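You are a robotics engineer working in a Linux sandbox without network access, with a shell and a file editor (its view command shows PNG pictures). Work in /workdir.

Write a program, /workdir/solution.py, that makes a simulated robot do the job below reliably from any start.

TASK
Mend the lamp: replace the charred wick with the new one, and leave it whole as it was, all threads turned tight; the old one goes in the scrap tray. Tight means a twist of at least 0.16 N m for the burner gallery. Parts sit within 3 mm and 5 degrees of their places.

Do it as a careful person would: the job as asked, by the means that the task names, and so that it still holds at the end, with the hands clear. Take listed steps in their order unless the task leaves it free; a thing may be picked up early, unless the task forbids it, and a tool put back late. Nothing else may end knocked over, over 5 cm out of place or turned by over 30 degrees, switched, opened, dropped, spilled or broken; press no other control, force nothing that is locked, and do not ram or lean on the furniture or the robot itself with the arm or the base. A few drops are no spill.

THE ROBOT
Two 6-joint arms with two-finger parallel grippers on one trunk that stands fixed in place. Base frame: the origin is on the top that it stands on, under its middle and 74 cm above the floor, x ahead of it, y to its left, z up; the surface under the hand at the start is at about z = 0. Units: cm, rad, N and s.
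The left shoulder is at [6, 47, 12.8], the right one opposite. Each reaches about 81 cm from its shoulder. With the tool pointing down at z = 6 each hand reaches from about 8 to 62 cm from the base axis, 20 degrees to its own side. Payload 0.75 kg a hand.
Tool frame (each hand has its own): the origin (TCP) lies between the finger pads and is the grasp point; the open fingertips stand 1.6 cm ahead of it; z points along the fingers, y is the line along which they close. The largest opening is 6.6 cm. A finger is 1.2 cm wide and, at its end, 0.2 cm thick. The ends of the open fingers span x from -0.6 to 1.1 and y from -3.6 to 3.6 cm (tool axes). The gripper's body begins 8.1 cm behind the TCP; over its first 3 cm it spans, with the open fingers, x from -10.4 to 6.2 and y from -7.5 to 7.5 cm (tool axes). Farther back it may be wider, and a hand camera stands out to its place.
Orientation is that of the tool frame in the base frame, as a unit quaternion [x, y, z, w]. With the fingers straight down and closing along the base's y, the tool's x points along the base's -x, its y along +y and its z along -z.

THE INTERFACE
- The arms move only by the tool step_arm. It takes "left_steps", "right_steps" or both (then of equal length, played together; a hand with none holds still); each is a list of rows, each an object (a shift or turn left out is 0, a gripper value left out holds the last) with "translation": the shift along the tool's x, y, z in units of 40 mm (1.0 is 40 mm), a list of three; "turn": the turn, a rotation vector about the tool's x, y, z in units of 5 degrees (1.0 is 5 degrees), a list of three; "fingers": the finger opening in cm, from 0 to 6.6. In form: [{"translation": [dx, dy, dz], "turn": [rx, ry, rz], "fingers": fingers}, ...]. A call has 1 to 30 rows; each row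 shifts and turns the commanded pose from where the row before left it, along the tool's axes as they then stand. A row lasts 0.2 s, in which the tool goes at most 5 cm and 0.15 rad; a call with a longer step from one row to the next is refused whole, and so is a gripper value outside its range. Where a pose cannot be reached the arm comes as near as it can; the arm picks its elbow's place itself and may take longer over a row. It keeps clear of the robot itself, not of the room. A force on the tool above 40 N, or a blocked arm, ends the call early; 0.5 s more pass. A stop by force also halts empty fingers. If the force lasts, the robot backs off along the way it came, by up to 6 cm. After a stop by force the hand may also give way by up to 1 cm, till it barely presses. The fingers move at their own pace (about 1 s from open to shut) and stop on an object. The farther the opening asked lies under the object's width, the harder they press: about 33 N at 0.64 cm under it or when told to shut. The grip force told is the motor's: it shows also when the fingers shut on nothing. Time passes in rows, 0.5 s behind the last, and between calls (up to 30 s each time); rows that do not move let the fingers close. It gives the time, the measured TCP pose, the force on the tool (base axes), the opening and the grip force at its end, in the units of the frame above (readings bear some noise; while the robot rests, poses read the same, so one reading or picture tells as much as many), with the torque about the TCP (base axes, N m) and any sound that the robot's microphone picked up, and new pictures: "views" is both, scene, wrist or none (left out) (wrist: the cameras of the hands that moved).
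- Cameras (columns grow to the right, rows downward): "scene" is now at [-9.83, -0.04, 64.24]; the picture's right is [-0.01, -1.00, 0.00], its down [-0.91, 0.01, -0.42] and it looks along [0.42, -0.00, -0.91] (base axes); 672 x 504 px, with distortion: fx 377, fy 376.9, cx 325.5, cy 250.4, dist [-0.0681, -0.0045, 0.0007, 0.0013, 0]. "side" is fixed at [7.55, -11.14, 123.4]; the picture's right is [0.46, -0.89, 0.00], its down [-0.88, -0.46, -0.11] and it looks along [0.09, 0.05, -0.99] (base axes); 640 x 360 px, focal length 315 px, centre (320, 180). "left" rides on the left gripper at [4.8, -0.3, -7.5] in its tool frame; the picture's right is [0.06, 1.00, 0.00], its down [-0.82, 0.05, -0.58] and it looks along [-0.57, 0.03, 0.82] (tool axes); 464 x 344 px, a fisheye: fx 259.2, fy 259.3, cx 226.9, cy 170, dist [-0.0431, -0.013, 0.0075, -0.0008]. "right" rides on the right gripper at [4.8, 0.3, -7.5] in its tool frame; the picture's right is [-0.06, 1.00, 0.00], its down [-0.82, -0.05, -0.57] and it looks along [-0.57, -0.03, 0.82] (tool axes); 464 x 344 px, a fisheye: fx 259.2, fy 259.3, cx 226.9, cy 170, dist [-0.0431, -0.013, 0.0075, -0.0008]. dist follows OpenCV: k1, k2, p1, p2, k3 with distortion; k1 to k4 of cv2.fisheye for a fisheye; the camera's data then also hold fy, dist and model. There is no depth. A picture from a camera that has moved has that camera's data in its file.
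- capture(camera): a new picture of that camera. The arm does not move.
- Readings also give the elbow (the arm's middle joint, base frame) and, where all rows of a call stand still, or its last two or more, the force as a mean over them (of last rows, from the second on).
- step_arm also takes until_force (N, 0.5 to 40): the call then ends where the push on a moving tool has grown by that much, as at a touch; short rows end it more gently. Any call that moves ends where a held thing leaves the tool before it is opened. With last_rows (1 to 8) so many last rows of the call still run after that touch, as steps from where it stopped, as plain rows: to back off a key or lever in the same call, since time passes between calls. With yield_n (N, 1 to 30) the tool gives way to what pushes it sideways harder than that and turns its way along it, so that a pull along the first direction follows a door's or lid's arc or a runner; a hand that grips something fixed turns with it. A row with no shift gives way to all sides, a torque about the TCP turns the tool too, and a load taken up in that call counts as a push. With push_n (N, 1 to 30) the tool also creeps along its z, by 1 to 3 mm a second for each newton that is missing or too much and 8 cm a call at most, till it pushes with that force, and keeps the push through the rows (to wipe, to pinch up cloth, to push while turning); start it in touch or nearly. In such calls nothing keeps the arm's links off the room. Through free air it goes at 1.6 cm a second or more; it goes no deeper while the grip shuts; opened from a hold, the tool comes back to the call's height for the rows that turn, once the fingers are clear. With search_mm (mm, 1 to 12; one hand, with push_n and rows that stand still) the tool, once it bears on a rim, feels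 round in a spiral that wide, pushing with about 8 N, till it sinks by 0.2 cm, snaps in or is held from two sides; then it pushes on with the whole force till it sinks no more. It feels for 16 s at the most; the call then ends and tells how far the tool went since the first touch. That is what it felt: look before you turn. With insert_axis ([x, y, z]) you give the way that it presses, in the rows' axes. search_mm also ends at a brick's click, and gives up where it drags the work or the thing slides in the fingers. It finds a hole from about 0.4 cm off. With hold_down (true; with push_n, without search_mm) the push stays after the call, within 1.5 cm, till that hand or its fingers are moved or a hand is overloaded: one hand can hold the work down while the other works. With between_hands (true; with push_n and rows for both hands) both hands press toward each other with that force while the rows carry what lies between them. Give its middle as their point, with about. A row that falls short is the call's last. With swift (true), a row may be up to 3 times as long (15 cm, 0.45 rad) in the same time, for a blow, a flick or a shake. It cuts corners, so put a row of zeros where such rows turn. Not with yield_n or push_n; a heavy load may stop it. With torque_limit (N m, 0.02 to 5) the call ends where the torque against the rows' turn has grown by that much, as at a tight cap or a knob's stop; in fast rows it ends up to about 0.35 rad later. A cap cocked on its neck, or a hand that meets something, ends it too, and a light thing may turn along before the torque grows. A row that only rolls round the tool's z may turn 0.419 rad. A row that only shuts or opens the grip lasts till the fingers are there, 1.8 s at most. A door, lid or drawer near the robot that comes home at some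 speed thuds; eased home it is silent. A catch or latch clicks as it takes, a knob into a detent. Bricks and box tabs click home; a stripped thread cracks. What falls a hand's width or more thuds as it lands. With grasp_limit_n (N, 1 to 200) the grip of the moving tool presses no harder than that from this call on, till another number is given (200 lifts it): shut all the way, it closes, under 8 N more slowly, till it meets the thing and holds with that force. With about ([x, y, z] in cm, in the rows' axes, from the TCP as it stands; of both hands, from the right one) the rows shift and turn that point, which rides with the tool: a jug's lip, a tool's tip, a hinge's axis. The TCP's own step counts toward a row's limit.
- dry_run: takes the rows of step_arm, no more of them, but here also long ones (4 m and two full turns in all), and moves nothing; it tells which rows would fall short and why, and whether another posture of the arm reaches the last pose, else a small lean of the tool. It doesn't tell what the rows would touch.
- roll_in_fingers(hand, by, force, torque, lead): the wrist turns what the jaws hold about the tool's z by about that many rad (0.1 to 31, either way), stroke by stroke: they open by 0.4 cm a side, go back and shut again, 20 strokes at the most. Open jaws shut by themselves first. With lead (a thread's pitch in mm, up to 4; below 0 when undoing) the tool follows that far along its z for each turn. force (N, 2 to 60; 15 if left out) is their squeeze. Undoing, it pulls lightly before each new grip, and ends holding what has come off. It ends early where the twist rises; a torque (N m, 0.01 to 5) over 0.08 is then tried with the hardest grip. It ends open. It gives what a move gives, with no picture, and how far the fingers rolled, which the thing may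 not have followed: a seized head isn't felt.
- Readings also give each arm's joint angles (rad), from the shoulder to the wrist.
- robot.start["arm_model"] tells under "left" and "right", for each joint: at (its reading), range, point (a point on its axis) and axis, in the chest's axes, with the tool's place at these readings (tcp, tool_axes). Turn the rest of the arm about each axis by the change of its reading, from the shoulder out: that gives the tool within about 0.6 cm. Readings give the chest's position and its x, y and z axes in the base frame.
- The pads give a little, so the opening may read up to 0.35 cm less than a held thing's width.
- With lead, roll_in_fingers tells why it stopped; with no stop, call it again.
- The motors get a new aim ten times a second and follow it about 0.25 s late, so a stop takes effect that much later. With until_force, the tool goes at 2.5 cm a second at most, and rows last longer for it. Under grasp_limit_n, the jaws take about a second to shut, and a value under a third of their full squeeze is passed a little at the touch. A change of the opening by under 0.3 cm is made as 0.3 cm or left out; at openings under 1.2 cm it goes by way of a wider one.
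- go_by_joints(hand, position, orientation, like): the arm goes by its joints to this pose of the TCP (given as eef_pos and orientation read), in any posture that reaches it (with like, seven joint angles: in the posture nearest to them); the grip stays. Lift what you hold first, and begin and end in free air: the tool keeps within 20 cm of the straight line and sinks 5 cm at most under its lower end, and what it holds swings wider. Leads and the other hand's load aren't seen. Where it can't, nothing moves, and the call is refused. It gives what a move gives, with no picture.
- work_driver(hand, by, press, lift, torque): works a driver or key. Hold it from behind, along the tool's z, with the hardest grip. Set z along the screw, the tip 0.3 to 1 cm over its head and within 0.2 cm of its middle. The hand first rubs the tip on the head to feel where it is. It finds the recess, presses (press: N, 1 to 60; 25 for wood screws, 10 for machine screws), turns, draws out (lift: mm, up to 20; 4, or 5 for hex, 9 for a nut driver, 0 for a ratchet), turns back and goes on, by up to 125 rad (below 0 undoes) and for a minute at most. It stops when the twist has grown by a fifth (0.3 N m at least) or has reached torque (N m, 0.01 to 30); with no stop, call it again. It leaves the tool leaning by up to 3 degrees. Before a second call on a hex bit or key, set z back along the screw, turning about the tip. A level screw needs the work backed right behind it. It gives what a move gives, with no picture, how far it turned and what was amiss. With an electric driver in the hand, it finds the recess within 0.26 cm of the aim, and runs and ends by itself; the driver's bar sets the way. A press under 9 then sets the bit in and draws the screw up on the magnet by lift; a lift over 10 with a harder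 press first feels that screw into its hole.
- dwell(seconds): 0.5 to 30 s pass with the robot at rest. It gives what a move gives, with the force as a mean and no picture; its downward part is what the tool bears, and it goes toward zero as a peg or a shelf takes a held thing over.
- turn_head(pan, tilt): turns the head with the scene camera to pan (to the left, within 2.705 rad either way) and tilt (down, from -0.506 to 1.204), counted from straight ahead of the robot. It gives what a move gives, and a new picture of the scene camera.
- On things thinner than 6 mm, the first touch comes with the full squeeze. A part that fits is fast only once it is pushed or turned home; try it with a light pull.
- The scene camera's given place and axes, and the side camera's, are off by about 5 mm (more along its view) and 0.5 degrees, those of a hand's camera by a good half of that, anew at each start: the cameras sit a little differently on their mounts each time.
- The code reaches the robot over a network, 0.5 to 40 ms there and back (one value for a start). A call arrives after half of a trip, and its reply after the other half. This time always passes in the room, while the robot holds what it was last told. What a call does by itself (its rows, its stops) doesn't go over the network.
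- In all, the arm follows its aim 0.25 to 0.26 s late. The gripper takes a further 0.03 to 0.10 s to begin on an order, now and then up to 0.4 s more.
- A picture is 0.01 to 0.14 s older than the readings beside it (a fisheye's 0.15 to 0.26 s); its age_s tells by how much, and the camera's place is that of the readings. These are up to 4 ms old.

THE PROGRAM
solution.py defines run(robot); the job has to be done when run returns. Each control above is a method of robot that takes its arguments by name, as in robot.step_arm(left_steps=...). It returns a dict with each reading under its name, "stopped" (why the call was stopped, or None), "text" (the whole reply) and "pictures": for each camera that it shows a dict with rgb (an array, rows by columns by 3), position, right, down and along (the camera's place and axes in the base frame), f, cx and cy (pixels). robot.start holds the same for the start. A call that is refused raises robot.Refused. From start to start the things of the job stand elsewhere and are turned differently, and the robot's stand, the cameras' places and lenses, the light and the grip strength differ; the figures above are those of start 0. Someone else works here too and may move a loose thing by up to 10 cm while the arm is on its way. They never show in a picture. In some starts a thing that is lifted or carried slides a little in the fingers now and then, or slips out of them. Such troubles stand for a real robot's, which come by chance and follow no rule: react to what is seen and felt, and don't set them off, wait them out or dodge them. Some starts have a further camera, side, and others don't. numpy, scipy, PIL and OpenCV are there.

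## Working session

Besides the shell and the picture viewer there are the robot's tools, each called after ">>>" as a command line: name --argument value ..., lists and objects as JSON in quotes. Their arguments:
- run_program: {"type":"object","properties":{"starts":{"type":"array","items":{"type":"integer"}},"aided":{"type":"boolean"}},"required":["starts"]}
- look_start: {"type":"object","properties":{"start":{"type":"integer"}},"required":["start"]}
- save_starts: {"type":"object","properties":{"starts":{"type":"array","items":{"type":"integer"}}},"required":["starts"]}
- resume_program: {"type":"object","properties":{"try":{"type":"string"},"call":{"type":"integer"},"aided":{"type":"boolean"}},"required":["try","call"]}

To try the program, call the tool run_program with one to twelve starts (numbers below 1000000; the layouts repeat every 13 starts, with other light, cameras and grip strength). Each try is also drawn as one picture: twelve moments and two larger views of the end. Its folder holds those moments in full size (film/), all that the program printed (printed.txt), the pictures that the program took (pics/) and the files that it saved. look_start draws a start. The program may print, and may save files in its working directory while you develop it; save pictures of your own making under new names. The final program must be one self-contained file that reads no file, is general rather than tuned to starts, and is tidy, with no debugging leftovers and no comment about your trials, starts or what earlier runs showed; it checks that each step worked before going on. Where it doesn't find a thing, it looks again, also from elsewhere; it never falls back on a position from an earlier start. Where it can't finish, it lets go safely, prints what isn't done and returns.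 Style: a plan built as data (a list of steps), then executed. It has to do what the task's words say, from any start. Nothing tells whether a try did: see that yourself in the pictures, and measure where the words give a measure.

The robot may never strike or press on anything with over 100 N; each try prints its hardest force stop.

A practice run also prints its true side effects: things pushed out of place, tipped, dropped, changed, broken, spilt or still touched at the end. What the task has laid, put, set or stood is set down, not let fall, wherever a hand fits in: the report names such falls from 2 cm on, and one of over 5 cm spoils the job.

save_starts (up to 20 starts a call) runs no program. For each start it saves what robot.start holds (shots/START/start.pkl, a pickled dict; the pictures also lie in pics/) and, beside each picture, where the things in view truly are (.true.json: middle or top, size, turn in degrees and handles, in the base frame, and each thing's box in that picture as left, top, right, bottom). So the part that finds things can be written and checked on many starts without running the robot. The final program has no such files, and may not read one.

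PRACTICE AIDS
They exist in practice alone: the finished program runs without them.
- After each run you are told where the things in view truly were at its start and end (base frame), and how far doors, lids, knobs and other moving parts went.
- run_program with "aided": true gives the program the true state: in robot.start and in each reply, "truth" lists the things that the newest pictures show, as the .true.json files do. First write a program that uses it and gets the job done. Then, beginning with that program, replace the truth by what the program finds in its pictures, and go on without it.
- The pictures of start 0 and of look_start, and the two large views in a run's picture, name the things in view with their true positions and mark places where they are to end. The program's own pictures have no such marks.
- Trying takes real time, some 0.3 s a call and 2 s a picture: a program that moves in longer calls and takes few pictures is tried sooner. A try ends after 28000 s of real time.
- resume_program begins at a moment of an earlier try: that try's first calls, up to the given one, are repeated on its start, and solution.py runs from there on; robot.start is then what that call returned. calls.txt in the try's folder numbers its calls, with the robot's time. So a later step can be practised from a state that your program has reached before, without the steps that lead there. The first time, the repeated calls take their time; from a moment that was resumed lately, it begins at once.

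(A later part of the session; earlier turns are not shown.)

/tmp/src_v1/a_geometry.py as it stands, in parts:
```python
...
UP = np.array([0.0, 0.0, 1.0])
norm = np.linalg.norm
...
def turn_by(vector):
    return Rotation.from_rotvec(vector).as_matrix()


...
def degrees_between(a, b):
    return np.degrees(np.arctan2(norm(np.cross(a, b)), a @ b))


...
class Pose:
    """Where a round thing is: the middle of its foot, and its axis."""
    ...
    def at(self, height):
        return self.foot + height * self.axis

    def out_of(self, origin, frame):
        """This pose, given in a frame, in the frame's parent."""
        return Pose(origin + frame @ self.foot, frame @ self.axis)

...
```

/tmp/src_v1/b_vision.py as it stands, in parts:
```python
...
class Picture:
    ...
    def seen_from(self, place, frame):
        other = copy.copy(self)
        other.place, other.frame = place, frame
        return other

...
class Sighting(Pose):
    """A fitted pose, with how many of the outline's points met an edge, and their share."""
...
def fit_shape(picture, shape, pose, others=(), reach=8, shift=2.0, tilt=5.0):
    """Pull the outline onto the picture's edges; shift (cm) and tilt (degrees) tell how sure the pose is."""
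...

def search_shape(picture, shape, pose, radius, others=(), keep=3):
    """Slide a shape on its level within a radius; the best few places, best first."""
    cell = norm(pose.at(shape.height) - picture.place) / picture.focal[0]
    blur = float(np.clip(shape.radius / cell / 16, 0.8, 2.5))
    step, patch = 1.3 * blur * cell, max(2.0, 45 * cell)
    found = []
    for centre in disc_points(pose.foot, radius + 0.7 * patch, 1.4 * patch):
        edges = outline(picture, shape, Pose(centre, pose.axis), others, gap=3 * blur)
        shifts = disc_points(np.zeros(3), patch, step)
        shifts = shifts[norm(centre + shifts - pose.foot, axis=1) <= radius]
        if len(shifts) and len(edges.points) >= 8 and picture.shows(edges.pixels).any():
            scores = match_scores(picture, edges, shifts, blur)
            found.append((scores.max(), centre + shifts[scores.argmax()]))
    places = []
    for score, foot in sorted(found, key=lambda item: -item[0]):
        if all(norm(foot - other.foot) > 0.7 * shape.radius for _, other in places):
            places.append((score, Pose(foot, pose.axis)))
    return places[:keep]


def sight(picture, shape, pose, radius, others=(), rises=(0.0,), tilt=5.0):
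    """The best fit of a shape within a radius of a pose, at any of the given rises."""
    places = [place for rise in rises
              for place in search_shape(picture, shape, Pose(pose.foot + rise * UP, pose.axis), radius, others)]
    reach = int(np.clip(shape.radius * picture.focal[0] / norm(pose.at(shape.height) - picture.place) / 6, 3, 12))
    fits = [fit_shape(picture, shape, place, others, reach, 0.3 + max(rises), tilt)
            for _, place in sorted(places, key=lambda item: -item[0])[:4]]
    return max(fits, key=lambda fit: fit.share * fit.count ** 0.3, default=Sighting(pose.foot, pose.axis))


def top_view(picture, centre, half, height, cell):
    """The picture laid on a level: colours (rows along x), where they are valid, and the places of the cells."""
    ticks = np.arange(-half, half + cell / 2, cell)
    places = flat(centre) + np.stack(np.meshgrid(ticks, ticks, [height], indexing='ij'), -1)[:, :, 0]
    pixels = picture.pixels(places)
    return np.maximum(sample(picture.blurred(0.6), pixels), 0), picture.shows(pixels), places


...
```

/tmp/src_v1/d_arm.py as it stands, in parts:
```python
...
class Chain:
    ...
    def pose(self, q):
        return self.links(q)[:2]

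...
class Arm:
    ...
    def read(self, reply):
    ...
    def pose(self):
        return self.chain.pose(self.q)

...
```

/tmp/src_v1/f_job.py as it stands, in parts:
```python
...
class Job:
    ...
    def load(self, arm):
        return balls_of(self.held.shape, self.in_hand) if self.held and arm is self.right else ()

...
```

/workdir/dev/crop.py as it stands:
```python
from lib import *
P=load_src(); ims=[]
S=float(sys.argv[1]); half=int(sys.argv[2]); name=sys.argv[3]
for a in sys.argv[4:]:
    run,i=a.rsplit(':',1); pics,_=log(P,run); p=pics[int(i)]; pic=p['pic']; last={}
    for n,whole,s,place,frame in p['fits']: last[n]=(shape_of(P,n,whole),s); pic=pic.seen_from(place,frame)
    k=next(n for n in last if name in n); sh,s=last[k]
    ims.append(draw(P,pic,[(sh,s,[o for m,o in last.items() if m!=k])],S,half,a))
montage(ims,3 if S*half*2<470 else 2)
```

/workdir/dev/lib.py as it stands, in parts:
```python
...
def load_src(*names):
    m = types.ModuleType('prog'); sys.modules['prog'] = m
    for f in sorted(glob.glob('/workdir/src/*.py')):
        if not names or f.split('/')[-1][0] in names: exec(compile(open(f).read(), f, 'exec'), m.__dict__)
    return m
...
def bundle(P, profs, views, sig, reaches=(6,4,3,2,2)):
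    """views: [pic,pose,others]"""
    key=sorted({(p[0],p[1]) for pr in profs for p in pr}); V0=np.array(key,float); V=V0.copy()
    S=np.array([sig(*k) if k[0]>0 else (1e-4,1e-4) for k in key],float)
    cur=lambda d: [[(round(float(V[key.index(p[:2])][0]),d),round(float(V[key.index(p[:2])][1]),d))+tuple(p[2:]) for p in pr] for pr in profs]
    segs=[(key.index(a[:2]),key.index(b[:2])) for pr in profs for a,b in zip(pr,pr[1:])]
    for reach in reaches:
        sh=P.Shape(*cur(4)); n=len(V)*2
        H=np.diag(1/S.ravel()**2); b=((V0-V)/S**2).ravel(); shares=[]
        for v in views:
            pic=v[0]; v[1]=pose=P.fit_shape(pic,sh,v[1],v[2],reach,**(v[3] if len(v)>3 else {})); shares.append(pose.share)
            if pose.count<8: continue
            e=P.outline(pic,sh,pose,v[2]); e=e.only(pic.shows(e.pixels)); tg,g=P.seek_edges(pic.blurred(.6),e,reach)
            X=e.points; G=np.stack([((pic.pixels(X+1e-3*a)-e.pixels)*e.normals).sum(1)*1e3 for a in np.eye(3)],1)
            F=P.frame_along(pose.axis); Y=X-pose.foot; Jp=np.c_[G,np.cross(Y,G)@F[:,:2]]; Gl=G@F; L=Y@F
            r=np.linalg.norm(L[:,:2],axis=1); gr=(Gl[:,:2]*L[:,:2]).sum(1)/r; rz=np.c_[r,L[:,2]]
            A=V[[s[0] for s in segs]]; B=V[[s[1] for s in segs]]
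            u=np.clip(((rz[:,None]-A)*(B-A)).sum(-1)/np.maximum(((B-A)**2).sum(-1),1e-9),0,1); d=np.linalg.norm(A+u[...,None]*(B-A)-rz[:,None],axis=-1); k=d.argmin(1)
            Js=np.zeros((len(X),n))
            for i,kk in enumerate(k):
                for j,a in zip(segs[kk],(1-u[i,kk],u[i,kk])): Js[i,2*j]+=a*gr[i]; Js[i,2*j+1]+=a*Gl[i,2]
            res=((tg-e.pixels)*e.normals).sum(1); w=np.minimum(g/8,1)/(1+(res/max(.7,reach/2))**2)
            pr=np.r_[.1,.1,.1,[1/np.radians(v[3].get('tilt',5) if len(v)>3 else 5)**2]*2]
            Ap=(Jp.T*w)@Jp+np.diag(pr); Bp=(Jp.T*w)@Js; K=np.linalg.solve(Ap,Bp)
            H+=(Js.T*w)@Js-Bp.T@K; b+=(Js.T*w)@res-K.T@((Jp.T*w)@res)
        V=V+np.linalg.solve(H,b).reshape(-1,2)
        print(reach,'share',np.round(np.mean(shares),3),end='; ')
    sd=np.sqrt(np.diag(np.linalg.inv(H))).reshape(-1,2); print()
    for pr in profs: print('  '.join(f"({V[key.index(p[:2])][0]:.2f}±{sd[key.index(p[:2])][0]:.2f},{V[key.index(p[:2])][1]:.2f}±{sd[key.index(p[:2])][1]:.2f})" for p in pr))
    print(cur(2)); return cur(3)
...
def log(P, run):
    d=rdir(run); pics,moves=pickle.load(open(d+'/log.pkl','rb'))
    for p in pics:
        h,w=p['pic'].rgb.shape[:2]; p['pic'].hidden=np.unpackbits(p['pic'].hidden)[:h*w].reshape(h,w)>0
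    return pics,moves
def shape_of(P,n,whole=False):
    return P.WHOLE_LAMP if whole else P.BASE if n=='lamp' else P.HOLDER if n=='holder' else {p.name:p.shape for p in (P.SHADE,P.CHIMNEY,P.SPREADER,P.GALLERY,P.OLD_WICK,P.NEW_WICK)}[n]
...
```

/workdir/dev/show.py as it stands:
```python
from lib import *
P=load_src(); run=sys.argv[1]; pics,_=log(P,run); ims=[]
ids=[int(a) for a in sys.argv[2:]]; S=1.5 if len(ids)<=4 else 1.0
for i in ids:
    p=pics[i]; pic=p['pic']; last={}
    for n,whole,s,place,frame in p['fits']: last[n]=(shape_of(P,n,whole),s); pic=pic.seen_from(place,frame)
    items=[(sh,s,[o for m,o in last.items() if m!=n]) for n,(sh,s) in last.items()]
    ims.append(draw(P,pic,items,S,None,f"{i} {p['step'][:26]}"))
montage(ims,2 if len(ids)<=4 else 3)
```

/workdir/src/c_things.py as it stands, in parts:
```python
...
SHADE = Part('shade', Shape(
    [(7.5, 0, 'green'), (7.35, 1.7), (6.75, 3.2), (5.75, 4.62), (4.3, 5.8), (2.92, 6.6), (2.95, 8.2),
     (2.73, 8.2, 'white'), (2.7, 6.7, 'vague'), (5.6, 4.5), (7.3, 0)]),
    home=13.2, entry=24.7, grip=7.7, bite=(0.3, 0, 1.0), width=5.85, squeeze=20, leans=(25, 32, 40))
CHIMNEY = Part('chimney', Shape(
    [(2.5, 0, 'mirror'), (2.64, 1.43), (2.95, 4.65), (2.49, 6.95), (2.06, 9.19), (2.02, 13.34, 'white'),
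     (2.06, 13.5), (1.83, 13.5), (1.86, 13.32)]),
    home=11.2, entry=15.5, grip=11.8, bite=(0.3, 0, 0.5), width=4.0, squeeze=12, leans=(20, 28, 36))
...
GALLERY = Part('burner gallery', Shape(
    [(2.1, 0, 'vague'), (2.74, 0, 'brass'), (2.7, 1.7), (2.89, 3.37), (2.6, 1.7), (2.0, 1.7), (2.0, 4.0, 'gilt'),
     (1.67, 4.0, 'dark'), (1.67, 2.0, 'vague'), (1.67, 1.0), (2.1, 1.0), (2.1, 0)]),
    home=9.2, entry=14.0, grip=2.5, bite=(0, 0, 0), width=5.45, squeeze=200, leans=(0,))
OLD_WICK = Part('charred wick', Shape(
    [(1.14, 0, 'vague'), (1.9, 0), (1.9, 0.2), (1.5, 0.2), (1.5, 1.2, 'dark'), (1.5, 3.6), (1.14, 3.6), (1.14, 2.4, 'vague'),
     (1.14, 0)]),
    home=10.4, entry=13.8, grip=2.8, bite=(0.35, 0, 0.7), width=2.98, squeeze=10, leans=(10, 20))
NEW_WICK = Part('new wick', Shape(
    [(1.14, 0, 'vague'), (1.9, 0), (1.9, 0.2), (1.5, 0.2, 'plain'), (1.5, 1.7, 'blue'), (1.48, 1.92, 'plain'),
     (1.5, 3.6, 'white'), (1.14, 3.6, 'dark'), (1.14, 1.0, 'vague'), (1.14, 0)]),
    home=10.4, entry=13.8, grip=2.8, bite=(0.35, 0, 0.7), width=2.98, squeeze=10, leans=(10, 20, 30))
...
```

```bash
cd /workdir/dev; python - <<'E'
s=open('lib.py').read()
s=s.replace("pr=np.r_[.1,.1,.1,[","pr=np.r_[[1/(v[3].get('shift',3) if len(v)>3 else 3)**2]*3,[")
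s=s.replace("pic=v[0]; v[1]=pose=P.fit_shape(pic,sh,v[1],v[2],reach,**(v[3] if len(v)>3 else {})); shares.append(pose.share)","pic=v[0]; pose=P.fit_shape(pic,sh,v[1],v[2],reach,**(v[3] if len(v)>3 else {})); shares.append(pose.share)\n            if len(v)<5: v[1]=pose")
open('lib.py','w').write(s)
E
cat > ba3.py <<'E'
from lib import *
P=load_src(); name=sys.argv[1]
parts={p.name:p for p in (P.SHADE,P.CHIMNEY,P.SPREADER,P.GALLERY,P.OLD_WICK,P.NEW_WICK)}; part=parts[name]
TN={'shade':'lamp shade','chimney':'lamp chimney'}
import random; random.seed(1); views=[]; tied=[]
for s in range(1,13):
    pics,_=log(P,f'36/{s}'); mine=[]; t0=None
    for i,p in enumerate(pics):
        last={}
        for n,whole,f,place,frame in p['fits']: last[n]=(whole,f,p['pic'].seen_from(place,frame))
        t=p['truth'].get(TN.get(name,name)); tl=p['truth'].get('lamp base')
        others=[(shape_of(P,n,w),g) for n,(w,g,_) in last.items() if n!=name]
        if name in p['mounted'] and 'lamp' in last and not last['lamp'][0] and last['lamp'][1].share>.85 and t and tl and t['tilt']==0 and abs(t['centre'][2]-part.home-part.shape.height/2)<.11 and not p['held'] and not (name=='burner gallery' and 'chimney' in p['mounted']):
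            pic=last['lamp'][2]; L=last['lamp'][1]
            oth=[(parts[m].shape,P.Pose(L.at(parts[m].home),L.axis)) for m in p['mounted']]
            L=P.fit_shape(pic,P.BASE,L,oth,3,tilt=1.5)
            oth=[(parts[m].shape,P.Pose(L.at(parts[m].home),L.axis)) for m in p['mounted'] if m!=name]+[(P.BASE,L)]
            tied.append([pic,P.Pose(L.at(part.home),L.axis),oth,dict(shift=0.01,tilt=.1),1]); continue
        if name not in last or last[name][1].share<.7: continue
        mine.append([last[name][2],last[name][1],others,dict(shift=1.0,tilt=3)])
    random.shuffle(mine); views+=mine[:4]
print(len(tied),len(views))
bundle(P,part.shape.profiles,tied+views,lambda r,z:(0.15,0.2),reaches=(6,4,4,3,3,2,2))
E
python ba3.py "burner gallery"; python ba3.py "new wick"; python ba3.py "flame spreader"; python ba3.py "charred wick"; python -c "
import json,glob
for t in json.load(open(glob.glob('/workdir/shots/0/pics/*scene*.true.json')[0])): print(t)" | cut -c1-200
```

```text
44 38
6 share 0.729; 4 share 0.826; 4 share 0.83; 3 share 0.834; 3 share 0.836; 2 share 0.835; 2 share 0.836; 
(2.10±0.15,-0.00±0.20)  (2.64±0.01,-1.06±0.05)  (2.44±0.05,1.74±0.17)  (2.84±0.00,3.36±0.01)  (2.53±0.07,1.72±0.19)  (1.62±0.04,1.80±0.20)  (1.96±0.00,3.98±0.01)  (1.64±0.00,3.98±0.01)  (1.50±0.02,1.98±0.20)  (1.61±0.07,1.01±0.18)  (2.10±0.15,1.00±0.20)  (2.10±0.15,-0.00±0.20)
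[[(2.1, -0.0, 'vague'), (2.64, -1.06, 'brass'), (2.44, 1.74), (2.84, 3.36), (2.53, 1.72), (1.62, 1.8), (1.96, 3.98, 'gilt'), (1.64, 3.98, 'dark'), (1.5, 1.98, 'vague'), (1.61, 1.01), (2.1, 1.0), (2.1, -0.0)]]
69 32
6 share 0.646; 4 share 0.685; 4 share 0.692; 3 share 0.689; 3 share 0.694; 2 share 0.707; 2 share 0.707; 
(1.14±0.15,-0.00±0.20)  (1.90±0.15,0.00±0.20)  (1.90±0.15,0.20±0.20)  (1.83±0.05,0.32±0.19)  (1.56±0.00,1.67±0.01)  (1.48±0.00,1.85±0.01)  (1.53±0.00,3.55±0.00)  (1.16±0.00,3.55±0.00)  (1.12±0.09,0.98±0.15)  (1.14±0.15,-0.00±0.20)
[[(1.14, -0.0, 'vague'), (1.9, 0.0), (1.9, 0.2), (1.83, 0.32, 'plain'), (1.56, 1.67, 'blue'), (1.48, 1.85, 'plain'), (1.53, 3.55, 'white'), (1.16, 3.55, 'dark'), (1.12, 0.98, 'vague'), (1.14, -0.0)]]
36 36
6 share 0.656; 4 share 0.672; 4 share 0.676; 3 share 0.675; 3 share 0.676; 2 share 0.677; 2 share 0.677; 
(0.00±0.00,0.00±0.00)  (0.75±0.05,0.01±0.16)  (0.70±0.15,2.20±0.20)  (1.78±0.00,2.15±0.01)  (1.76±0.00,2.97±0.01)  (1.65±0.00,3.21±0.01)  (-0.00±0.00,3.30±0.00)
[[(0.0, 0.0, 'vague'), (0.75, 0.01), (0.7, 2.2), (1.78, 2.15, 'mirror'), (1.76, 2.97, 'bevel'), (1.65, 3.21, 'mirror'), (-0.0, 3.3)]]
73 18
6 share 0.517; 4 share 0.699; 4 share 0.698; 3 share 0.698; 3 share 0.697; 2 share 0.698; 2 share 0.697; 
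(1.14±0.15,0.00±0.20)  (1.90±0.15,0.00±0.20)  (1.90±0.15,0.20±0.20)  (1.50±0.15,0.20±0.20)  (1.52±0.06,1.20±0.20)  (1.55±0.00,3.51±0.01)  (0.97±0.00,3.37±0.01)  (1.14±0.15,2.40±0.20)  (1.14±0.15,0.00±0.20)
[[(1.14, 0.0, 'vague'), (1.9, 0.0), (1.9, 0.2), (1.5, 0.2), (1.52, 1.2, 'dark'), (1.55, 3.51), (0.97, 3.37), (1.14, 2.4, 'vague'), (1.14, 0.0)]]
time_s
things
```

```bash
cd /workdir; python - <<'E'
s=open('src/c_things.py').read()
s=s.replace("""    [(2.1, 0, 'vague'), (2.74, 0, 'brass'), (2.7, 1.7), (2.89, 3.37), (2.6, 1.7), (2.0, 1.7), (2.0, 4.0, 'gilt'),
     (1.67, 4.0, 'dark'), (1.67, 2.0, 'vague'), (1.67, 1.0), (2.1, 1.0), (2.1, 0)]),""",
"""    [(2.1, 0, 'vague'), (2.6, 0, 'brass'), (2.6, 1.7), (2.84, 3.36), (2.53, 1.7), (1.96, 1.7), (1.96, 3.98, 'gilt'),
     (1.64, 3.98, 'dark'), (1.6, 2.0, 'vague'), (1.6, 1.0), (2.1, 1.0), (2.1, 0)]),""")
s=s.replace("""    [(1.14, 0, 'vague'), (1.9, 0), (1.9, 0.2), (1.5, 0.2), (1.5, 1.2, 'dark'), (1.5, 3.6), (1.14, 3.6), (1.14, 2.4, 'vague'),
     (1.14, 0)]),""","""    [(1.16, 0, 'vague'), (1.9, 0), (1.9, 0.2), (1.53, 0.2), (1.53, 1.2, 'dark'), (1.53, 3.55), (1.16, 3.55),
     (1.16, 2.4, 'vague'), (1.16, 0)]),""")
s=s.replace("""    [(1.14, 0, 'vague'), (1.9, 0), (1.9, 0.2), (1.5, 0.2, 'plain'), (1.5, 1.7, 'blue'), (1.48, 1.92, 'plain'),
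     (1.5, 3.6, 'white'), (1.14, 3.6, 'dark'), (1.14, 1.0, 'vague'), (1.14, 0)]),""","""    [(1.16, 0, 'vague'), (1.9, 0), (1.9, 0.2), (1.54, 0.2, 'plain'), (1.55, 1.67, 'blue'), (1.5, 1.87, 'plain'),
     (1.53, 3.55, 'white'), (1.16, 3.55, 'dark'), (1.14, 1.0, 'vague'), (1.16, 0)]),""")
s=s.replace("""[(7.5, 0, 'green'), (7.35, 1.7), (6.75, 3.2), (5.75, 4.62), (4.3, 5.8), (2.92, 6.6), (2.95, 8.2),
     (2.73, 8.2, 'white')""","""[(7.5, 0, 'green'), (7.35, 1.66), (6.75, 3.1), (5.82, 4.56), (4.3, 5.8), (2.92, 6.6), (2.94, 8.2),
     (2.75, 8.17, 'white')""")
s=s.replace("""[(2.5, 0, 'mirror'), (2.64, 1.43), (2.95, 4.65), (2.49, 6.95), (2.06, 9.19), (2.02, 13.34, 'white'),
     (2.06, 13.5), (1.83, 13.5), (1.86, 13.32)]""","""[(2.5, 0, 'mirror'), (2.65, 1.4), (2.97, 4.9), (2.58, 6.6), (2.07, 8.75), (2.04, 13.35, 'white'),
     (2.05, 13.5), (1.85, 13.5), (1.86, 13.33)]""")
open('src/c_things.py','w').write(s)
s=open('src/b_vision.py').read()
a=s.index("def sight("); b=s.index("def top_view")
s=s[:a]+'''def sight(picture, shape, guesses, radius, others=(), shift=0.3, tilt=5.0):
    """The best fit of a shape within a radius of the guessed poses; then it is tried nearer and farther."""
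    def best_of(poses, reach):
        fits = [fit_shape(picture, shape, pose, others, reach, shift, tilt) for pose in poses]
        return max(fits, key=lambda fit: fit.share * fit.count ** 0.3, default=Sighting(guesses[0].foot, UP))

    away = guesses[0].at(shape.height) - picture.place
    keep = 3 if radius > 2.5 else 1
    best = best_of([pose for guess in guesses for pose in search_shape(picture, shape, guess, radius, others)[:keep]],
                   int(np.clip(shape.radius * picture.focal[0] / norm(away) / 6, 3, 12)))
    ray = best.at(shape.height) - picture.place
    return best_of([best.moved(depth * shift * ray / norm(ray)) for depth in (0, -0.6, 0.6, -1.2, 1.2)], 2)


'''+s[b:]
s=s.replace('''def search_shape(picture, shape, pose, radius, others=(), keep=3):
    """Slide a shape on its level within a radius; the best few places, best first."""''','''def search_shape(picture, shape, pose, radius, others=()):
    """Slide a shape on its level within a radius; the poses where it matches, best first."""''')
s=s.replace('''    places = []
    for score, foot in sorted(found, key=lambda item: -item[0]):
        if all(norm(foot - other.foot) > 0.7 * shape.radius for _, other in places):
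            places.append((score, Pose(foot, pose.axis)))
    return places[:keep]''','''    poses = []
    for _, foot in sorted(found, key=lambda item: -item[0]):
        if all(norm(foot - other.foot) > 0.7 * shape.radius for other in poses):
            poses.append(Pose(foot, pose.axis))
    return poses''')
open('src/b_vision.py','w').write(s)
s=open('src/a_geometry.py').read()
s=s.replace('''    def out_of(self''','''    def moved(self, shift):
        return Pose(self.foot + shift, self.axis)

    def tipped(self, turn, height):
        """This pose, turned about the point at a height on its axis."""
        axis = turn_by(turn) @ self.axis
        return Pose(self.at(height) - height * axis, axis)

    def out_of(self''')
open('src/a_geometry.py','w').write(s)
E
cat > dev/bench.py <<'E'
from lib import *
import time
P=load_src(); name=sys.argv[1]; runs=sys.argv[2:] or [f'36/{s}' for s in range(1,13)]
parts={p.name:p for p in (P.SHADE,P.CHIMNEY,P.SPREADER,P.GALLERY,P.OLD_WICK,P.NEW_WICK)}; part=parts[name]
TN={'shade':'lamp shade','chimney':'lamp chimney'}; rng=np.random.default_rng(0); res={}; t0=time.time(); cnt=0
for run in runs:
    pics,_=log(P,run)
    for i,p in enumerate(pics):
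        last={}
        for n,whole,f,place,frame in p['fits']: last[n]=(whole,f,p['pic'].seen_from(place,frame))
        t=p['truth'].get(TN.get(name,name))
        if name not in last or not t: continue
        _,f,pic=last[name]; h=part.shape.height/2; others=[]
        if 'lamp' in last:
            L=last['lamp'][1]; others=[(parts[m].shape,P.Pose(L.at(parts[m].home),L.axis)) for m in p['mounted'] if m!=name]+[(P.BASE,L)]
        held=p['held']==name; c=np.r_[f.at(h)[:2],t['centre'][2]]+rng.normal(0,.15,3)
        g=P.Pose(c-h*P.UP,P.UP)
        if held:
            g=g.moved(rng.uniform(0,1.3)*P.UP); y=p['tool'][1][:,1]
            G=[g.moved(r*P.UP) for r in (0,-.5,-1,-1.5)]+[g.moved(r*P.UP).tipped(np.radians(a)*y,part.grip) for r in (0,-1) for a in (-10,10)]
            s=P.sight(pic,part.shape,G,1.0,others,.7,4)
        else: s=P.sight(pic,part.shape,[g.moved(r*P.UP) for r in (0,-.4,.4)],1.0 if name in p['mounted'] else 2,others,.7,2)
        cnt+=1; e=s.at(h)-t['centre']; tl=P.degrees_between(s.axis,P.UP); kind='held' if held else 'mounted' if name in p['mounted'] else 'loose'
        if 'lamp' in last and p['truth'].get('lamp base'): e=e-(L.at(7)-p['truth']['lamp base']['centre'])+0; kind+='/rel'
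        res.setdefault(kind,[]).append([*e,tl-t['tilt'],s.share,s.count])
        if abs(e[2])>.4 or abs(tl-t['tilt'])>3 or s.share<.7: print('  ',run,i,kind,e,round(tl,1),t['tilt'],round(s.share,2),s.count,'was',round(f.share,2))
for k,v in res.items(): v=np.array(v); print(name,k,len(v),'mean',v.mean(0),'sd',v.std(0),'min',v.min(0)[4:])
print((time.time()-t0)/cnt)
E
cd dev; export OMP_NUM_THREADS=1 OPENBLAS_NUM_THREADS=1; (python bench.py "flame spreader"; python bench.py "new wick"; python bench.py "charred wick") > /tmp/o1 2>&1 & (python bench.py "burner gallery"; python bench.py shade; python bench.py chimney) > /tmp/o2 2>&1; wait; cat /tmp/o1 /tmp/o2
```

```text
   36/2 21 held [-0.33 -0.33 -0.41] 6.0 5 0.97 85 was 0.96
   36/2 47 loose [-0.35 -0.37 -0.43] 0.6 0 0.89 93 was 0.79
   36/6 22 loose [-0.64  0.35 -0.66] 1.4 0 0.7 75 was 0.71
   36/10 20 held [0.28 0.14 0.43] 9.9 13 0.63 56 was 0.63
   36/11 22 loose [-0.07  0.96 -1.05] 1.0 0 0.72 70 was 0.87
flame spreader mounted/rel 18 mean [ 0.04  0.08 -0.14  0.49  0.89 97.5 ] sd [0.02 0.03 0.04 0.25 0.03 4.48] min [ 0.84 88.  ]
flame spreader held 30 mean [-0.04 -0.03 -0.05  0.3   0.94 85.7 ] sd [0.32 0.24 0.14 0.81 0.07 8.53] min [ 0.63 56.  ]
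flame spreader loose 18 mean [-0.07  0.02 -0.2   0.74  0.87 93.94] sd [0.32 0.33 0.28 0.36 0.06 8.81] min [ 0.7 70. ]
flame spreader held/rel 15 mean [ 0.02  0.   -0.03  0.21  0.94 85.8 ] sd [0.04 0.07 0.03 0.66 0.03 6.37] min [ 0.88 76.  ]
0.24643960116822042
new wick loose 9 mean [ -0.03   0.03   0.05   0.47   0.96 111.78] sd [0.36 0.19 0.07 0.08 0.02 7.64] min [  0.94 101.  ]
new wick held 9 mean [ -0.02   0.03   0.06   0.28   0.91 127.11] sd [ 0.36  0.19  0.06  0.43  0.07 16.97] min [  0.74 100.  ]
new wick held/rel 16 mean [  0.02  -0.01   0.01   0.06   0.91 125.69] sd [ 0.04  0.05  0.03  0.37  0.02 10.39] min [  0.88 104.  ]
new wick mounted/rel 9 mean [  0.03   0.01   0.02   0.39   0.95 108.44] sd [0.04 0.04 0.01 0.21 0.03 4.17] min [  0.91 102.  ]
0.29546574104663936
   36/2 32 held [-0.04  0.15 -0.47] 6.6 0 1.0 28 was 1.0
   36/3 31 held [ 0.79  0.6  -0.46] 7.7 0 1.0 28 was 1.0
   36/3 32 held [ 0.7   0.8  -0.62] 8.6 1 1.0 28 was 1.0
   36/4 32 held [ 0.18  0.26 -0.32] 4.7 1 1.0 26 was 1.0
   36/5 30 mounted/rel [-0.05 -0.47  0.15] 0.8 0 0.53 20 was 0.53
   36/5 32 held [ 0.14  0.21 -0.43] 7.8 0 1.0 28 was 1.0
   36/6 30 mounted/rel [ 0.07  0.11 -0.02] 0.1 0 0.64 25 was 0.62
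   36/6 31 held [-0.4   0.12 -0.17] 7.1 0 1.0 27 was 0.96
   36/6 32 held [-0.5  -0.38  0.32] 6.8 1 0.97 33 was 1.0
   36/9 30 mounted/rel [-0.01 -0.23 -0.18] 0.6 0 0.54 25 was 0.74
   36/9 31 held [ 0.06  0.16 -0.35] 5.5 0 1.0 27 was 1.0
   36/9 32 held [-0.32 -0.43  0.45] 6.2 1 1.0 31 was 1.0
   36/10 31 mounted/rel [ 0.07 -0.38  0.07] 0.2 0 0.58 22 was 0.56
   36/10 32 held [ 0.42  0.63 -0.42] 9.8 0 0.97 28 was 1.0
   36/11 30 mounted/rel [-0.13 -0.2  -0.05] 0.2 0 0.66 23 was 0.59
   36/11 31 held [ 0.21  0.47 -0.05] 5.7 0 1.0 27 was 1.0
   36/12 30 mounted/rel [ 0.48  0.91 -1.7 ] 0.2 0 0.69 18 was 0.62
charred wick mounted/rel 9 mean [ 0.07  0.   -0.22  0.77  0.67 25.44] sd [0.16 0.38 0.53 0.75 0.13 5.52] min [ 0.53 18.  ]
charred wick held 18 mean [ 0.13  0.14 -0.14  4.11  0.99 27.56] sd [0.34 0.36 0.29 3.35 0.01 2.06] min [ 0.96 24.  ]
0.23735555013020834
   36/10 29 held [ 0.41  0.3  -0.11] 0.9 1 0.66 197 was 0.62
burner gallery held 29 mean [  0.04  -0.03  -0.07   0.1    0.78 228.1 ] sd [ 0.31  0.27  0.09  0.45  0.04 16.64] min [  0.66 197.  ]
burner gallery loose 18 mean [  0.03  -0.02  -0.13   0.6    0.9  182.06] sd [0.31 0.3  0.1  0.28 0.02 6.05] min [  0.86 171.  ]
burner gallery held/rel 18 mean [  0.01   0.01  -0.03   0.17   0.92 202.  ] sd [ 0.05  0.05  0.03  0.33  0.04 21.65] min [  0.86 181.  ]
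burner gallery mounted/rel 16 mean [  0.03   0.01  -0.03   0.42   0.88 118.81] sd [ 0.02  0.03  0.03  0.28  0.03 15.21] min [ 0.83 99.  ]
0.4373130945511806
   36/2 12 held [-0.26 -0.24 -0.44] 0.8 0 0.83 184 was 0.79
   36/2 13 loose [-0.26 -0.27 -0.5 ] 0.4 0 0.93 180 was 0.89
   36/2 55 loose [-0.28 -0.29 -0.51] 0.5 0 0.93 185 was 0.89
   36/3 11 held [ 0.61  0.14 -0.08] 0.0 0 0.7 142 was 0.64
   36/4 59 held [ 0.16 -0.02 -0.06] 1.3 1 0.7 140 was 0.65
   36/10 10 mounted/rel [-0.28 -0.66  0.23] 4.7 0 0.71 105 was 0.71
   36/12 12 held [ 0.17 -0.19 -0.22] 1.1 1 0.68 141 was 0.64
shade mounted/rel 18 mean [ -0.06  -0.06  -0.02   0.43   0.8  113.94] sd [0.1  0.21 0.08 1.03 0.03 5.63] min [  0.71 105.  ]
shade held 39 mean [  0.05  -0.05  -0.14   0.25   0.8  169.54] sd [ 0.34  0.27  0.1   0.32  0.07 21.14] min [  0.68 140.  ]
shade loose 18 mean [  0.06  -0.01  -0.27   0.3    0.92 175.61] sd [0.37 0.29 0.11 0.13 0.02 7.2 ] min [  0.85 160.  ]
0.4497442086537679
   36/3 16 held [ 0.28  0.06 -0.1 ] 1.3 1 0.62 131 was 0.63
   36/4 52 held [-0.1  -0.15 -0.11] 0.3 0 0.65 140 was 0.66
   36/5 16 held [-0.03 -0.28 -0.11] 1.8 2 0.69 139 was 0.71
   36/5 54 held [-0.18 -0.26 -0.21] 1.1 1 0.66 130 was 0.58
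   36/6 16 held [-0.31 -0.17  0.07] 1.8 2 0.64 135 was 0.65
   36/8 16 held [ 0.22  0.1  -0.52] 1.9 1 0.68 127 was 0.68
chimney mounted/rel 18 mean [  0.02   0.02   0.01   0.26   0.98 173.39] sd [0.04 0.05 0.02 0.11 0.01 4.35] min [  0.96 163.  ]
chimney held 30 mean [ -0.04  -0.07  -0.05   0.09   0.86 177.57] sd [ 0.3   0.24  0.15  0.47  0.12 27.21] min [  0.62 127.  ]
chimney loose 18 mean [ -0.05  -0.1   -0.07   0.52   0.87 155.06] sd [ 0.27  0.23  0.16  0.35  0.08 18.41] min [  0.73 125.  ]
chimney held/rel 9 mean [  0.06   0.01   0.01   0.08   0.95 190.89] sd [0.05 0.03 0.04 0.38 0.01 8.52] min [  0.94 180.  ]
0.39374457677205404
```

```bash
cd /workdir/dev; for s in 2 4 5 9 10 12; do grep -A22 "== 16" /workdir/runs/036_start$s/printed.txt | grep -E "feel|sits|shade: at" | tail -3 | cut -c1-170; python - <<E
from lib import *
P=load_src(); pics,_=log(P,'36/$s'); T=pics[-1]['truth']; print(len(pics),{k:np.array(T[k]['centre'])-T['lamp base']['centre'] for k in T if k in ('lamp shade','lamp chimney')}, np.array(pics[10]['truth']['lamp shade']['centre'])-pics[10]['truth']['lamp base']['centre'])
E
done; python crop.py 1.3 172 shade 36/10:10 36/4:61 36/4:60 36/2:59 36/2:58 36/5:60
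```

```text
     [810] right feel (-11.8, 0.6) {} past 0.05 off [ 0.15 -0.26  0.  ] mm F [-1.03  3.01 11.02] w 5.74
     sight1.0 #59 shade: at [17.91 -9.72 17.19] moved [0.07 0.03 0.02] tilt [-0.21 -0.34] n=117 share=0.81 | err [-0.09 -0.22 -0.11] true tilt 0
  the shade sits 0.2 mm and 1.1 degrees from its place
60 {'lamp chimney': array([ 0. , -0.1, 10.9]), 'lamp shade': array([ 0.2,  0. , 10.3])} [ 0.   0.  10.3]
     [796] right feel (-11.8, 0.6) {} past 0.05 off [ 0.24  0.05 -0.  ] mm F [-0.25  5.26  8.91] w 5.74
     sight1.0 #60 shade: at [17.95  0.8  17.26] moved [ 0.13  0.26 -0.06] tilt [-0.2  -0.41] n=112 share=0.78 | err [ 0.15  0.   -0.04] true tilt 0
  the shade sits 2.9 mm and 0.2 degrees from its place
61 {'lamp chimney': array([ 0.1,  0. , 10.9]), 'lamp shade': array([ 0.1,  0.2, 10.3])} [ 0.   0.  10.3]
     [827] right feel (-11.8, 0.6) {} past 0.03 off [ 0.28  0.18 -0.  ] mm F [0.93 6.49 9.43] w 5.67
     sight1.0 #61 shade: at [16.53  3.08 17.21] moved [-0.   -0.2   0.18] tilt [-0.4 -0.6] n=103 share=0.75 | err [ 0.23 -0.12 -0.09] true tilt 0
  the shade sits 2.4 mm and 0.9 degrees from its place
62 {'lamp chimney': array([ 0. ,  0. , 10.9]), 'lamp shade': array([ 0.2,  0.2, 10.3])} [ 0.   0.  10.3]
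     [808] right feel (-11.8, 0.6) {} past 0.09 off [ 0.58 -0.22 -0.  ] mm F [1.39 4.89 7.74] w 5.7
     sight1.0 #59 shade: at [18.95 -0.9  17.16] moved [ 0.06  0.01 -0.02] tilt [-0.3  -0.44] n=111 share=0.77 | err [ 0.05  0.   -0.14] true tilt 0
  the shade sits 0.6 mm and 0.0 degrees from its place
60 {'lamp chimney': array([ 0.1, -0.1, 10.9]), 'lamp shade': array([ 0.1, -0.1, 10.3])} [ 0.   0.  10.3]
     [822] right feel (-11.8, 0.6) {} past -0.00 off [ 1.09  0.26 -0.02] mm F [-0.88  2.06  9.85] w 5.66
     sight1.0 #61 shade: at [15.02 -5.97 17.24] moved [ 0.2   0.07 -0.01] tilt [-0.12 -0.04] n=104 share=0.73 | err [ 0.42  0.33 -0.06] true tilt 0
  the shade sits 2.4 mm and 0.5 degrees from its place
62 {'lamp chimney': array([ 0. ,  0. , 10.9]), 'lamp shade': array([ 0.2,  0.1, 10.3])} [ 0.   0.  10.3]
     [819] right feel (-11.8, 0.6) {} past 0.04 off [ 0.13 -0.01 -0.  ] mm F [0.67 4.3  8.7 ] w 5.68
     sight1.0 #62 shade: at [19.08  0.68 17.22] moved [0.04 0.03 0.05] tilt [-0.21 -0.35] n=116 share=0.81 | err [ 0.38 -0.22 -0.08] true tilt 0
  the shade sits 0.6 mm and 0.8 degrees from its place
63 {'lamp chimney': array([ 0. ,  0. , 10.9]), 'lamp shade': array([ 0.1,  0.1, 10.3])} [ 0.   0.  10.3]Traceback (most recent call last):
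  File "/workdir/dev/crop.py", line 5, in <module>
    run,i=a.rsplit(':',1); pics,_=log(P,run); p=pics[int(i)]; pic=p['pic']; last={}
                                                ~~~~^^^^^^^^
IndexError: list index out of range
```

```bash
cd /workdir/dev; python show.py 36/4 57 58 59 60; grep -A22 "== 16" /workdir/runs/036_start4/printed.txt | cut -c1-190 | head -14
```

```text
== 16 at call 723 t=1290.7 cpu=37: put the shade on
     [724] right travel [44.52 -0.96 13.6 ] z [ 0.34  0.41 -0.85] q [50. 30. 70.  1. 48. -5.] err [ 0.3  -0.02  0.42]
     sight2.0 #56 shade: at [46.73  1.68  3.9 ] moved [-0.01 -0.01 -0.  ] tilt [-0.04  0.01] n=161 share=0.88 | err [ 0.13 -0.12 -0.2 ] true tilt 0
     right jaws (0, 20) -> 5.74 F [-2.27 -2.57 -0.12]
     sight1.0 #57 shade: at [46.7   1.6   6.26] moved [-0.06 -0.04  0.03] tilt [ 0.02 -0.1 ] n=127 share=0.63 | err [ 0.1  -0.1  -0.14] true tilt 0
     [738] right travel [17.99  0.81 35.13] z [ 0.12  0.49 -0.86] q [76. 10. 58.  0. 81. -5.] err [-0.28 -0.13  0.31]
     sight1.0 #58 shade: at [17.71  0.8  30.94] moved [-0.03 -0.04  0.03] tilt [0.45 0.81] n=130 share=0.65 | err [ 0.11 -0.1  -0.06] true tilt 1
     sight1.0 #59 shade: at [18.04  0.94 30.24] moved [ 0.    0.01 -0.  ] tilt [0.27 1.03] n=130 share=0.65 | err [ 0.14 -0.06 -0.06] true tilt 1
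     [796] right feel (-11.8, 0.6) {} past 0.05 off [ 0.24  0.05 -0.  ] mm F [-0.25  5.26  8.91] w 5.74
     right jaws (6.6,) -> 6.59 F [ 0.66  4.05 -0.95]
     fit #60 lamp: at [17.82  0.62  7.01] moved [0.06 0.15 0.01] tilt [ 0.02 -0.42] n=234 share=0.73 | err [0.12 0.02 0.01] true tilt 0
     sight1.0 #60 shade: at [17.95  0.8  17.26] moved [ 0.13  0.26 -0.06] tilt [-0.2  -0.41] n=112 share=0.78 | err [ 0.15  0.   -0.04] true tilt 0
  the shade sits 2.9 mm and 0.2 degrees from its place
== 17 at call 802 t=1397.2 cpu=42: check the lamp and stand clear
```

View /workdir/view/a.png

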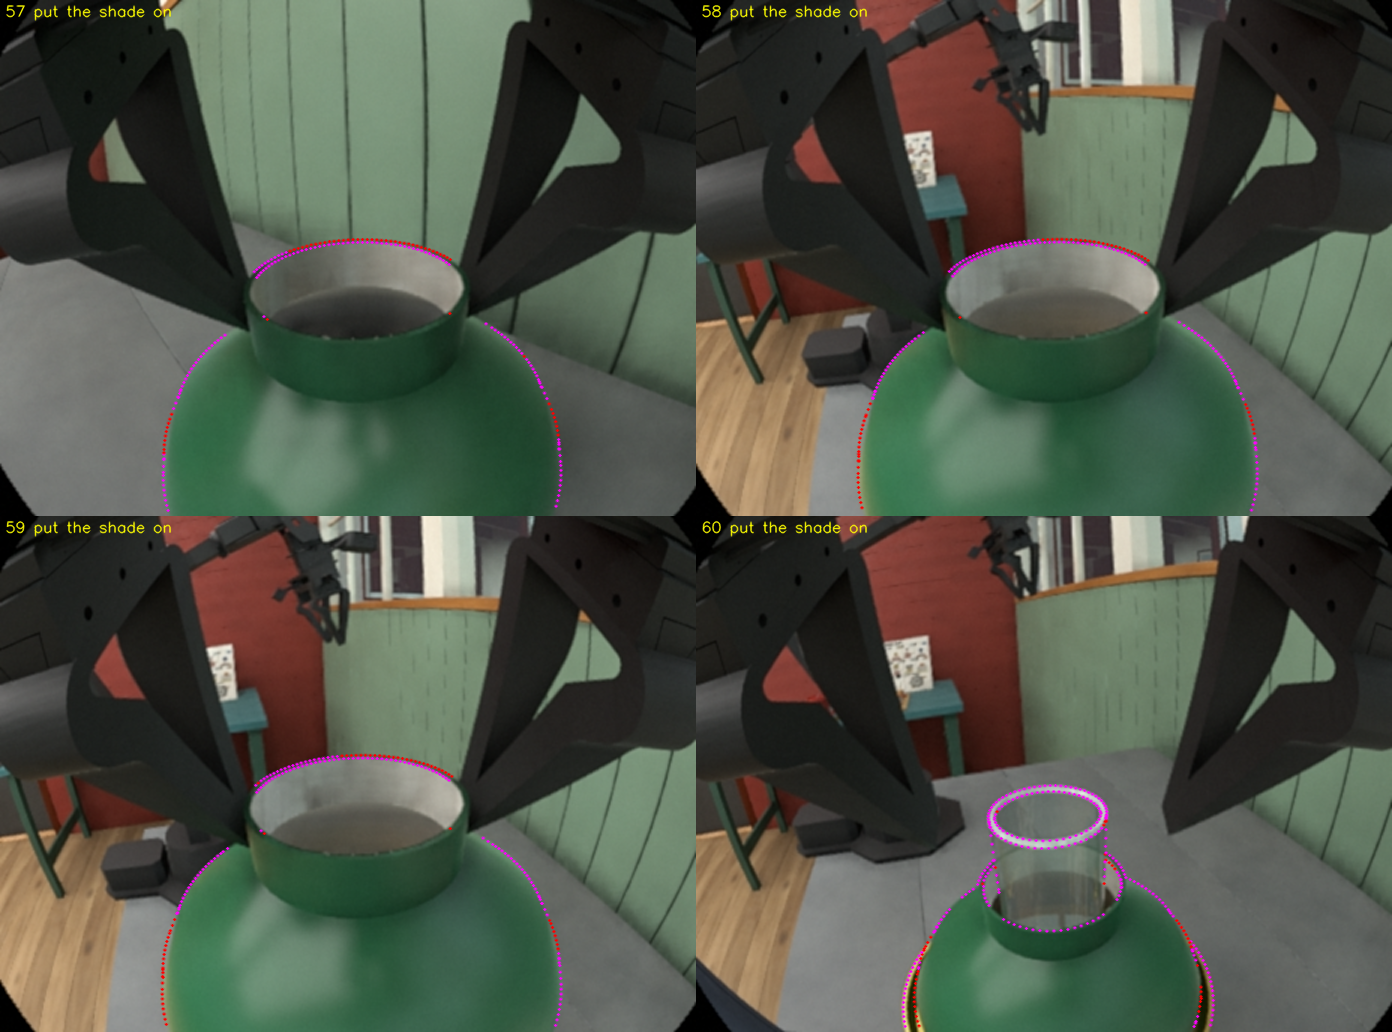

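```bash
cd /workdir/dev; cat > sh1.py <<'E'
from lib import *
P=load_src(); res={}
for s in range(1,13):
    pics,_=log(P,f'36/{s}')
    for i,p in enumerate(pics[:5]):
        if not p['fits'] or p['side']!='right': continue
        n,whole,f,place,frame=p['fits'][-1]; pic=p['pic'].seen_from(place,frame)
        f=P.fit_shape(pic,P.WHOLE_LAMP,f,(),4)
        on=lambda q,L: P.Pose(L.at(q.home),L.axis)
        B=P.fit_shape(pic,P.BASE,f,[(q.shape,on(q,f)) for q in (P.SHADE,P.CHIMNEY,P.GALLERY)],3,0.3,0.2)
        S=P.fit_shape(pic,P.SHADE.shape,on(P.SHADE,B),[(P.BASE,B)],4,np.array([1,1,.03]),0.2)
        C=P.fit_shape(pic,P.CHIMNEY.shape,on(P.CHIMNEY,B),[(P.BASE,B),(P.SHADE.shape,S)],4,np.array([1,1,.03]),0.2)
        res.setdefault(i,[]).append(np.r_[(S.at(4)-B.at(17.2))*10,(C.at(12)-B.at(23.2))*10,B.share,B.count,S.share,S.count,C.share,f.share])
for k,v in res.items(): v=np.array(v); print(k,len(v),v.mean(0),'\n     ',v.std(0))
E
python sh1.py; sed -i "s/(2.7, 6.7, 'vague'), (5.6, 4.5)/(2.7, 6.65, 'plain'), (5.6, 4.5)/" ../src/c_things.py; python sh1.py; python ba2.py shade 0.6 8; python bench.py shade
```

```text
0 12 [ 0.53 -0.21 -0.09 -0.91 -2.55 -0.07  0.99 77.17  0.58 90.33  0.96  0.89] 
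      [ 0.3   0.24  0.04  0.13  0.37  0.03  0.02  6.35  0.07 11.79  0.02  0.03]
1 12 [ -0.28  -1.3   -0.39  -0.29  -0.25  -0.02   0.83 127.58   0.63 108.08   0.66   0.74] 
      [0.38 0.52 0.05 1.4  4.54 0.13 0.02 6.93 0.04 8.25 0.09 0.04]
2 12 [  0.47  -0.24  -0.24  -0.88  -3.06  -0.13   0.95  87.67   0.66 126.25   0.95   0.88] 
      [ 0.26  0.16  0.1   0.15  0.45  0.03  0.01  3.17  0.1  19.7   0.02  0.02]
3 12 [  0.45  -0.01  -0.15  -0.6   -1.12  -0.11   0.97 100.67   0.62 114.58   0.96   0.88] 
      [ 0.37  0.19  0.03  0.32  0.24  0.04  0.02  7.89  0.07 15.88  0.02  0.04]
4 12 [ -0.17  -0.02  -0.13   0.17  -0.94  -0.19   0.97  76.     0.59 113.     0.96   0.83] 
      [ 0.35  0.18  0.04  0.3   0.18  0.02  0.02  5.63  0.06 12.76  0.02  0.03]
0 12 [  0.31  -0.36  -0.15  -0.75  -2.22  -0.07   0.99  77.08   0.6  115.5    0.91   0.89] 
      [ 0.19  0.27  0.04  0.55  1.08  0.04  0.02  6.21  0.09 17.49  0.11  0.03]
1 12 [ -0.28  -1.3   -0.39  -0.29  -0.25  -0.02   0.83 127.58   0.63 108.08   0.66   0.74] 
      [0.38 0.52 0.05 1.4  4.54 0.13 0.02 6.93 0.04 8.25 0.09 0.04]
2 12 [  0.46  -0.34  -0.3   -0.87  -3.09  -0.13   0.95  87.58   0.68 155.     0.93   0.88] 
      [ 0.23  0.16  0.07  0.16  0.49  0.04  0.01  2.98  0.08 20.65  0.03  0.02]
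3 12 [  0.33  -0.09  -0.19  -0.6   -1.13  -0.11   0.98 100.75   0.6  132.08   0.96   0.88] 
      [ 0.37  0.2   0.05  0.31  0.24  0.04  0.02  7.82  0.07 19.46  0.02  0.04]
4 12 [ -0.11  -0.36  -0.14   0.18  -0.92  -0.19   0.97  75.83   0.6  133.08   0.96   0.83] 
      [ 0.27  0.3   0.07  0.29  0.18  0.02  0.02  5.62  0.07 17.64  0.02  0.03]
72
4 share 0.825; 3 share 0.93; 2 share 0.936; 2 share 0.933; 
(7.50±0.01,0.00±0.00)  (7.24±0.04,1.83±0.06)  (6.77±0.05,2.74±0.10)  (5.75±0.03,4.66±0.05)  (4.30±0.13,5.80±0.11)  (2.92±0.15,6.60±0.15)  (2.90±0.02,8.25±0.05)  (2.71±0.01,8.21±0.05)  (2.71±0.01,6.60±0.05)  (5.63±0.12,4.55±0.09)  (7.38±0.10,0.02±0.10)
[[(7.5, 0.0, 'green'), (7.24, 1.83), (6.77, 2.74), (5.75, 4.66), (4.3, 5.8), (2.92, 6.6), (2.9, 8.25), (2.71, 8.21, 'white'), (2.71, 6.6, 'plain'), (5.63, 4.55), (7.38, 0.02)]]
   36/2 12 held [-0.26 -0.24 -0.44] 0.8 0 0.8 232 was 0.79
   36/2 13 loose [-0.27 -0.27 -0.52] 0.7 0 0.94 213 was 0.89
   36/2 55 loose [-0.29 -0.3  -0.52] 0.6 0 0.94 218 was 0.89
   36/3 11 held [ 0.6   0.13 -0.08] 0.0 0 0.64 181 was 0.64
   36/3 12 held [ 0.73 -0.1   0.03] 0.4 0 0.69 197 was 0.71
   36/4 11 held [ 0.09 -0.09 -0.07] 0.2 0 0.66 178 was 0.66
   36/4 12 held [ 0.07 -0.12 -0.12] 0.5 0 0.67 181 was 0.65
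   36/4 57 held [ 0.1  -0.1  -0.12] 0.3 0 0.66 181 was 0.63
   36/4 58 held [ 0.13 -0.06 -0.06] 1.0 1 0.64 175 was 0.65
   36/4 59 held [ 0.15 -0.03 -0.06] 1.2 1 0.64 176 was 0.65
   36/5 11 held [ 0.27 -0.2  -0.06] 0.3 0 0.66 184 was 0.62
   36/5 12 held [ 0.11 -0.29 -0.17] 1.2 1 0.67 185 was 0.68
   36/5 59 held [ 0.19 -0.23 -0.21] 0.2 0 0.68 192 was 0.69
   36/5 60 held [ 0.23 -0.1  -0.03] 0.6 1 0.67 186 was 0.69
   36/8 11 held [-0.35 -0.07 -0.05] 0.6 0 0.66 187 was 0.7
   36/8 12 held [-0.33  0.22 -0.09] 1.3 1 0.66 184 was 0.69
   36/12 11 held [ 0.43 -0.32  0.01] 0.3 0 0.69 200 was 0.69
   36/12 12 held [ 0.17 -0.19 -0.22] 1.1 1 0.62 181 was 0.64
   36/12 60 held [ 0.28 -0.23 -0.25] 0.5 0 0.69 202 was 0.65
   36/12 61 held [ 0.47 -0.29 -0.02] 1.0 1 0.69 202 was 0.68
shade mounted/rel 18 mean [ -0.05  -0.01  -0.05   0.23   0.81 127.11] sd [0.08 0.15 0.05 0.11 0.03 6.95] min [  0.75 109.  ]
shade held 39 mean [  0.05  -0.05  -0.14   0.26   0.75 214.21] sd [ 0.33  0.25  0.1   0.28  0.08 25.82] min [  0.62 175.  ]
shade loose 18 mean [  0.04  -0.03  -0.27   0.53   0.91 206.28] sd [ 0.37  0.29  0.11  0.15  0.04 10.33] min [  0.83 189.  ]
0.47102892557779946
```

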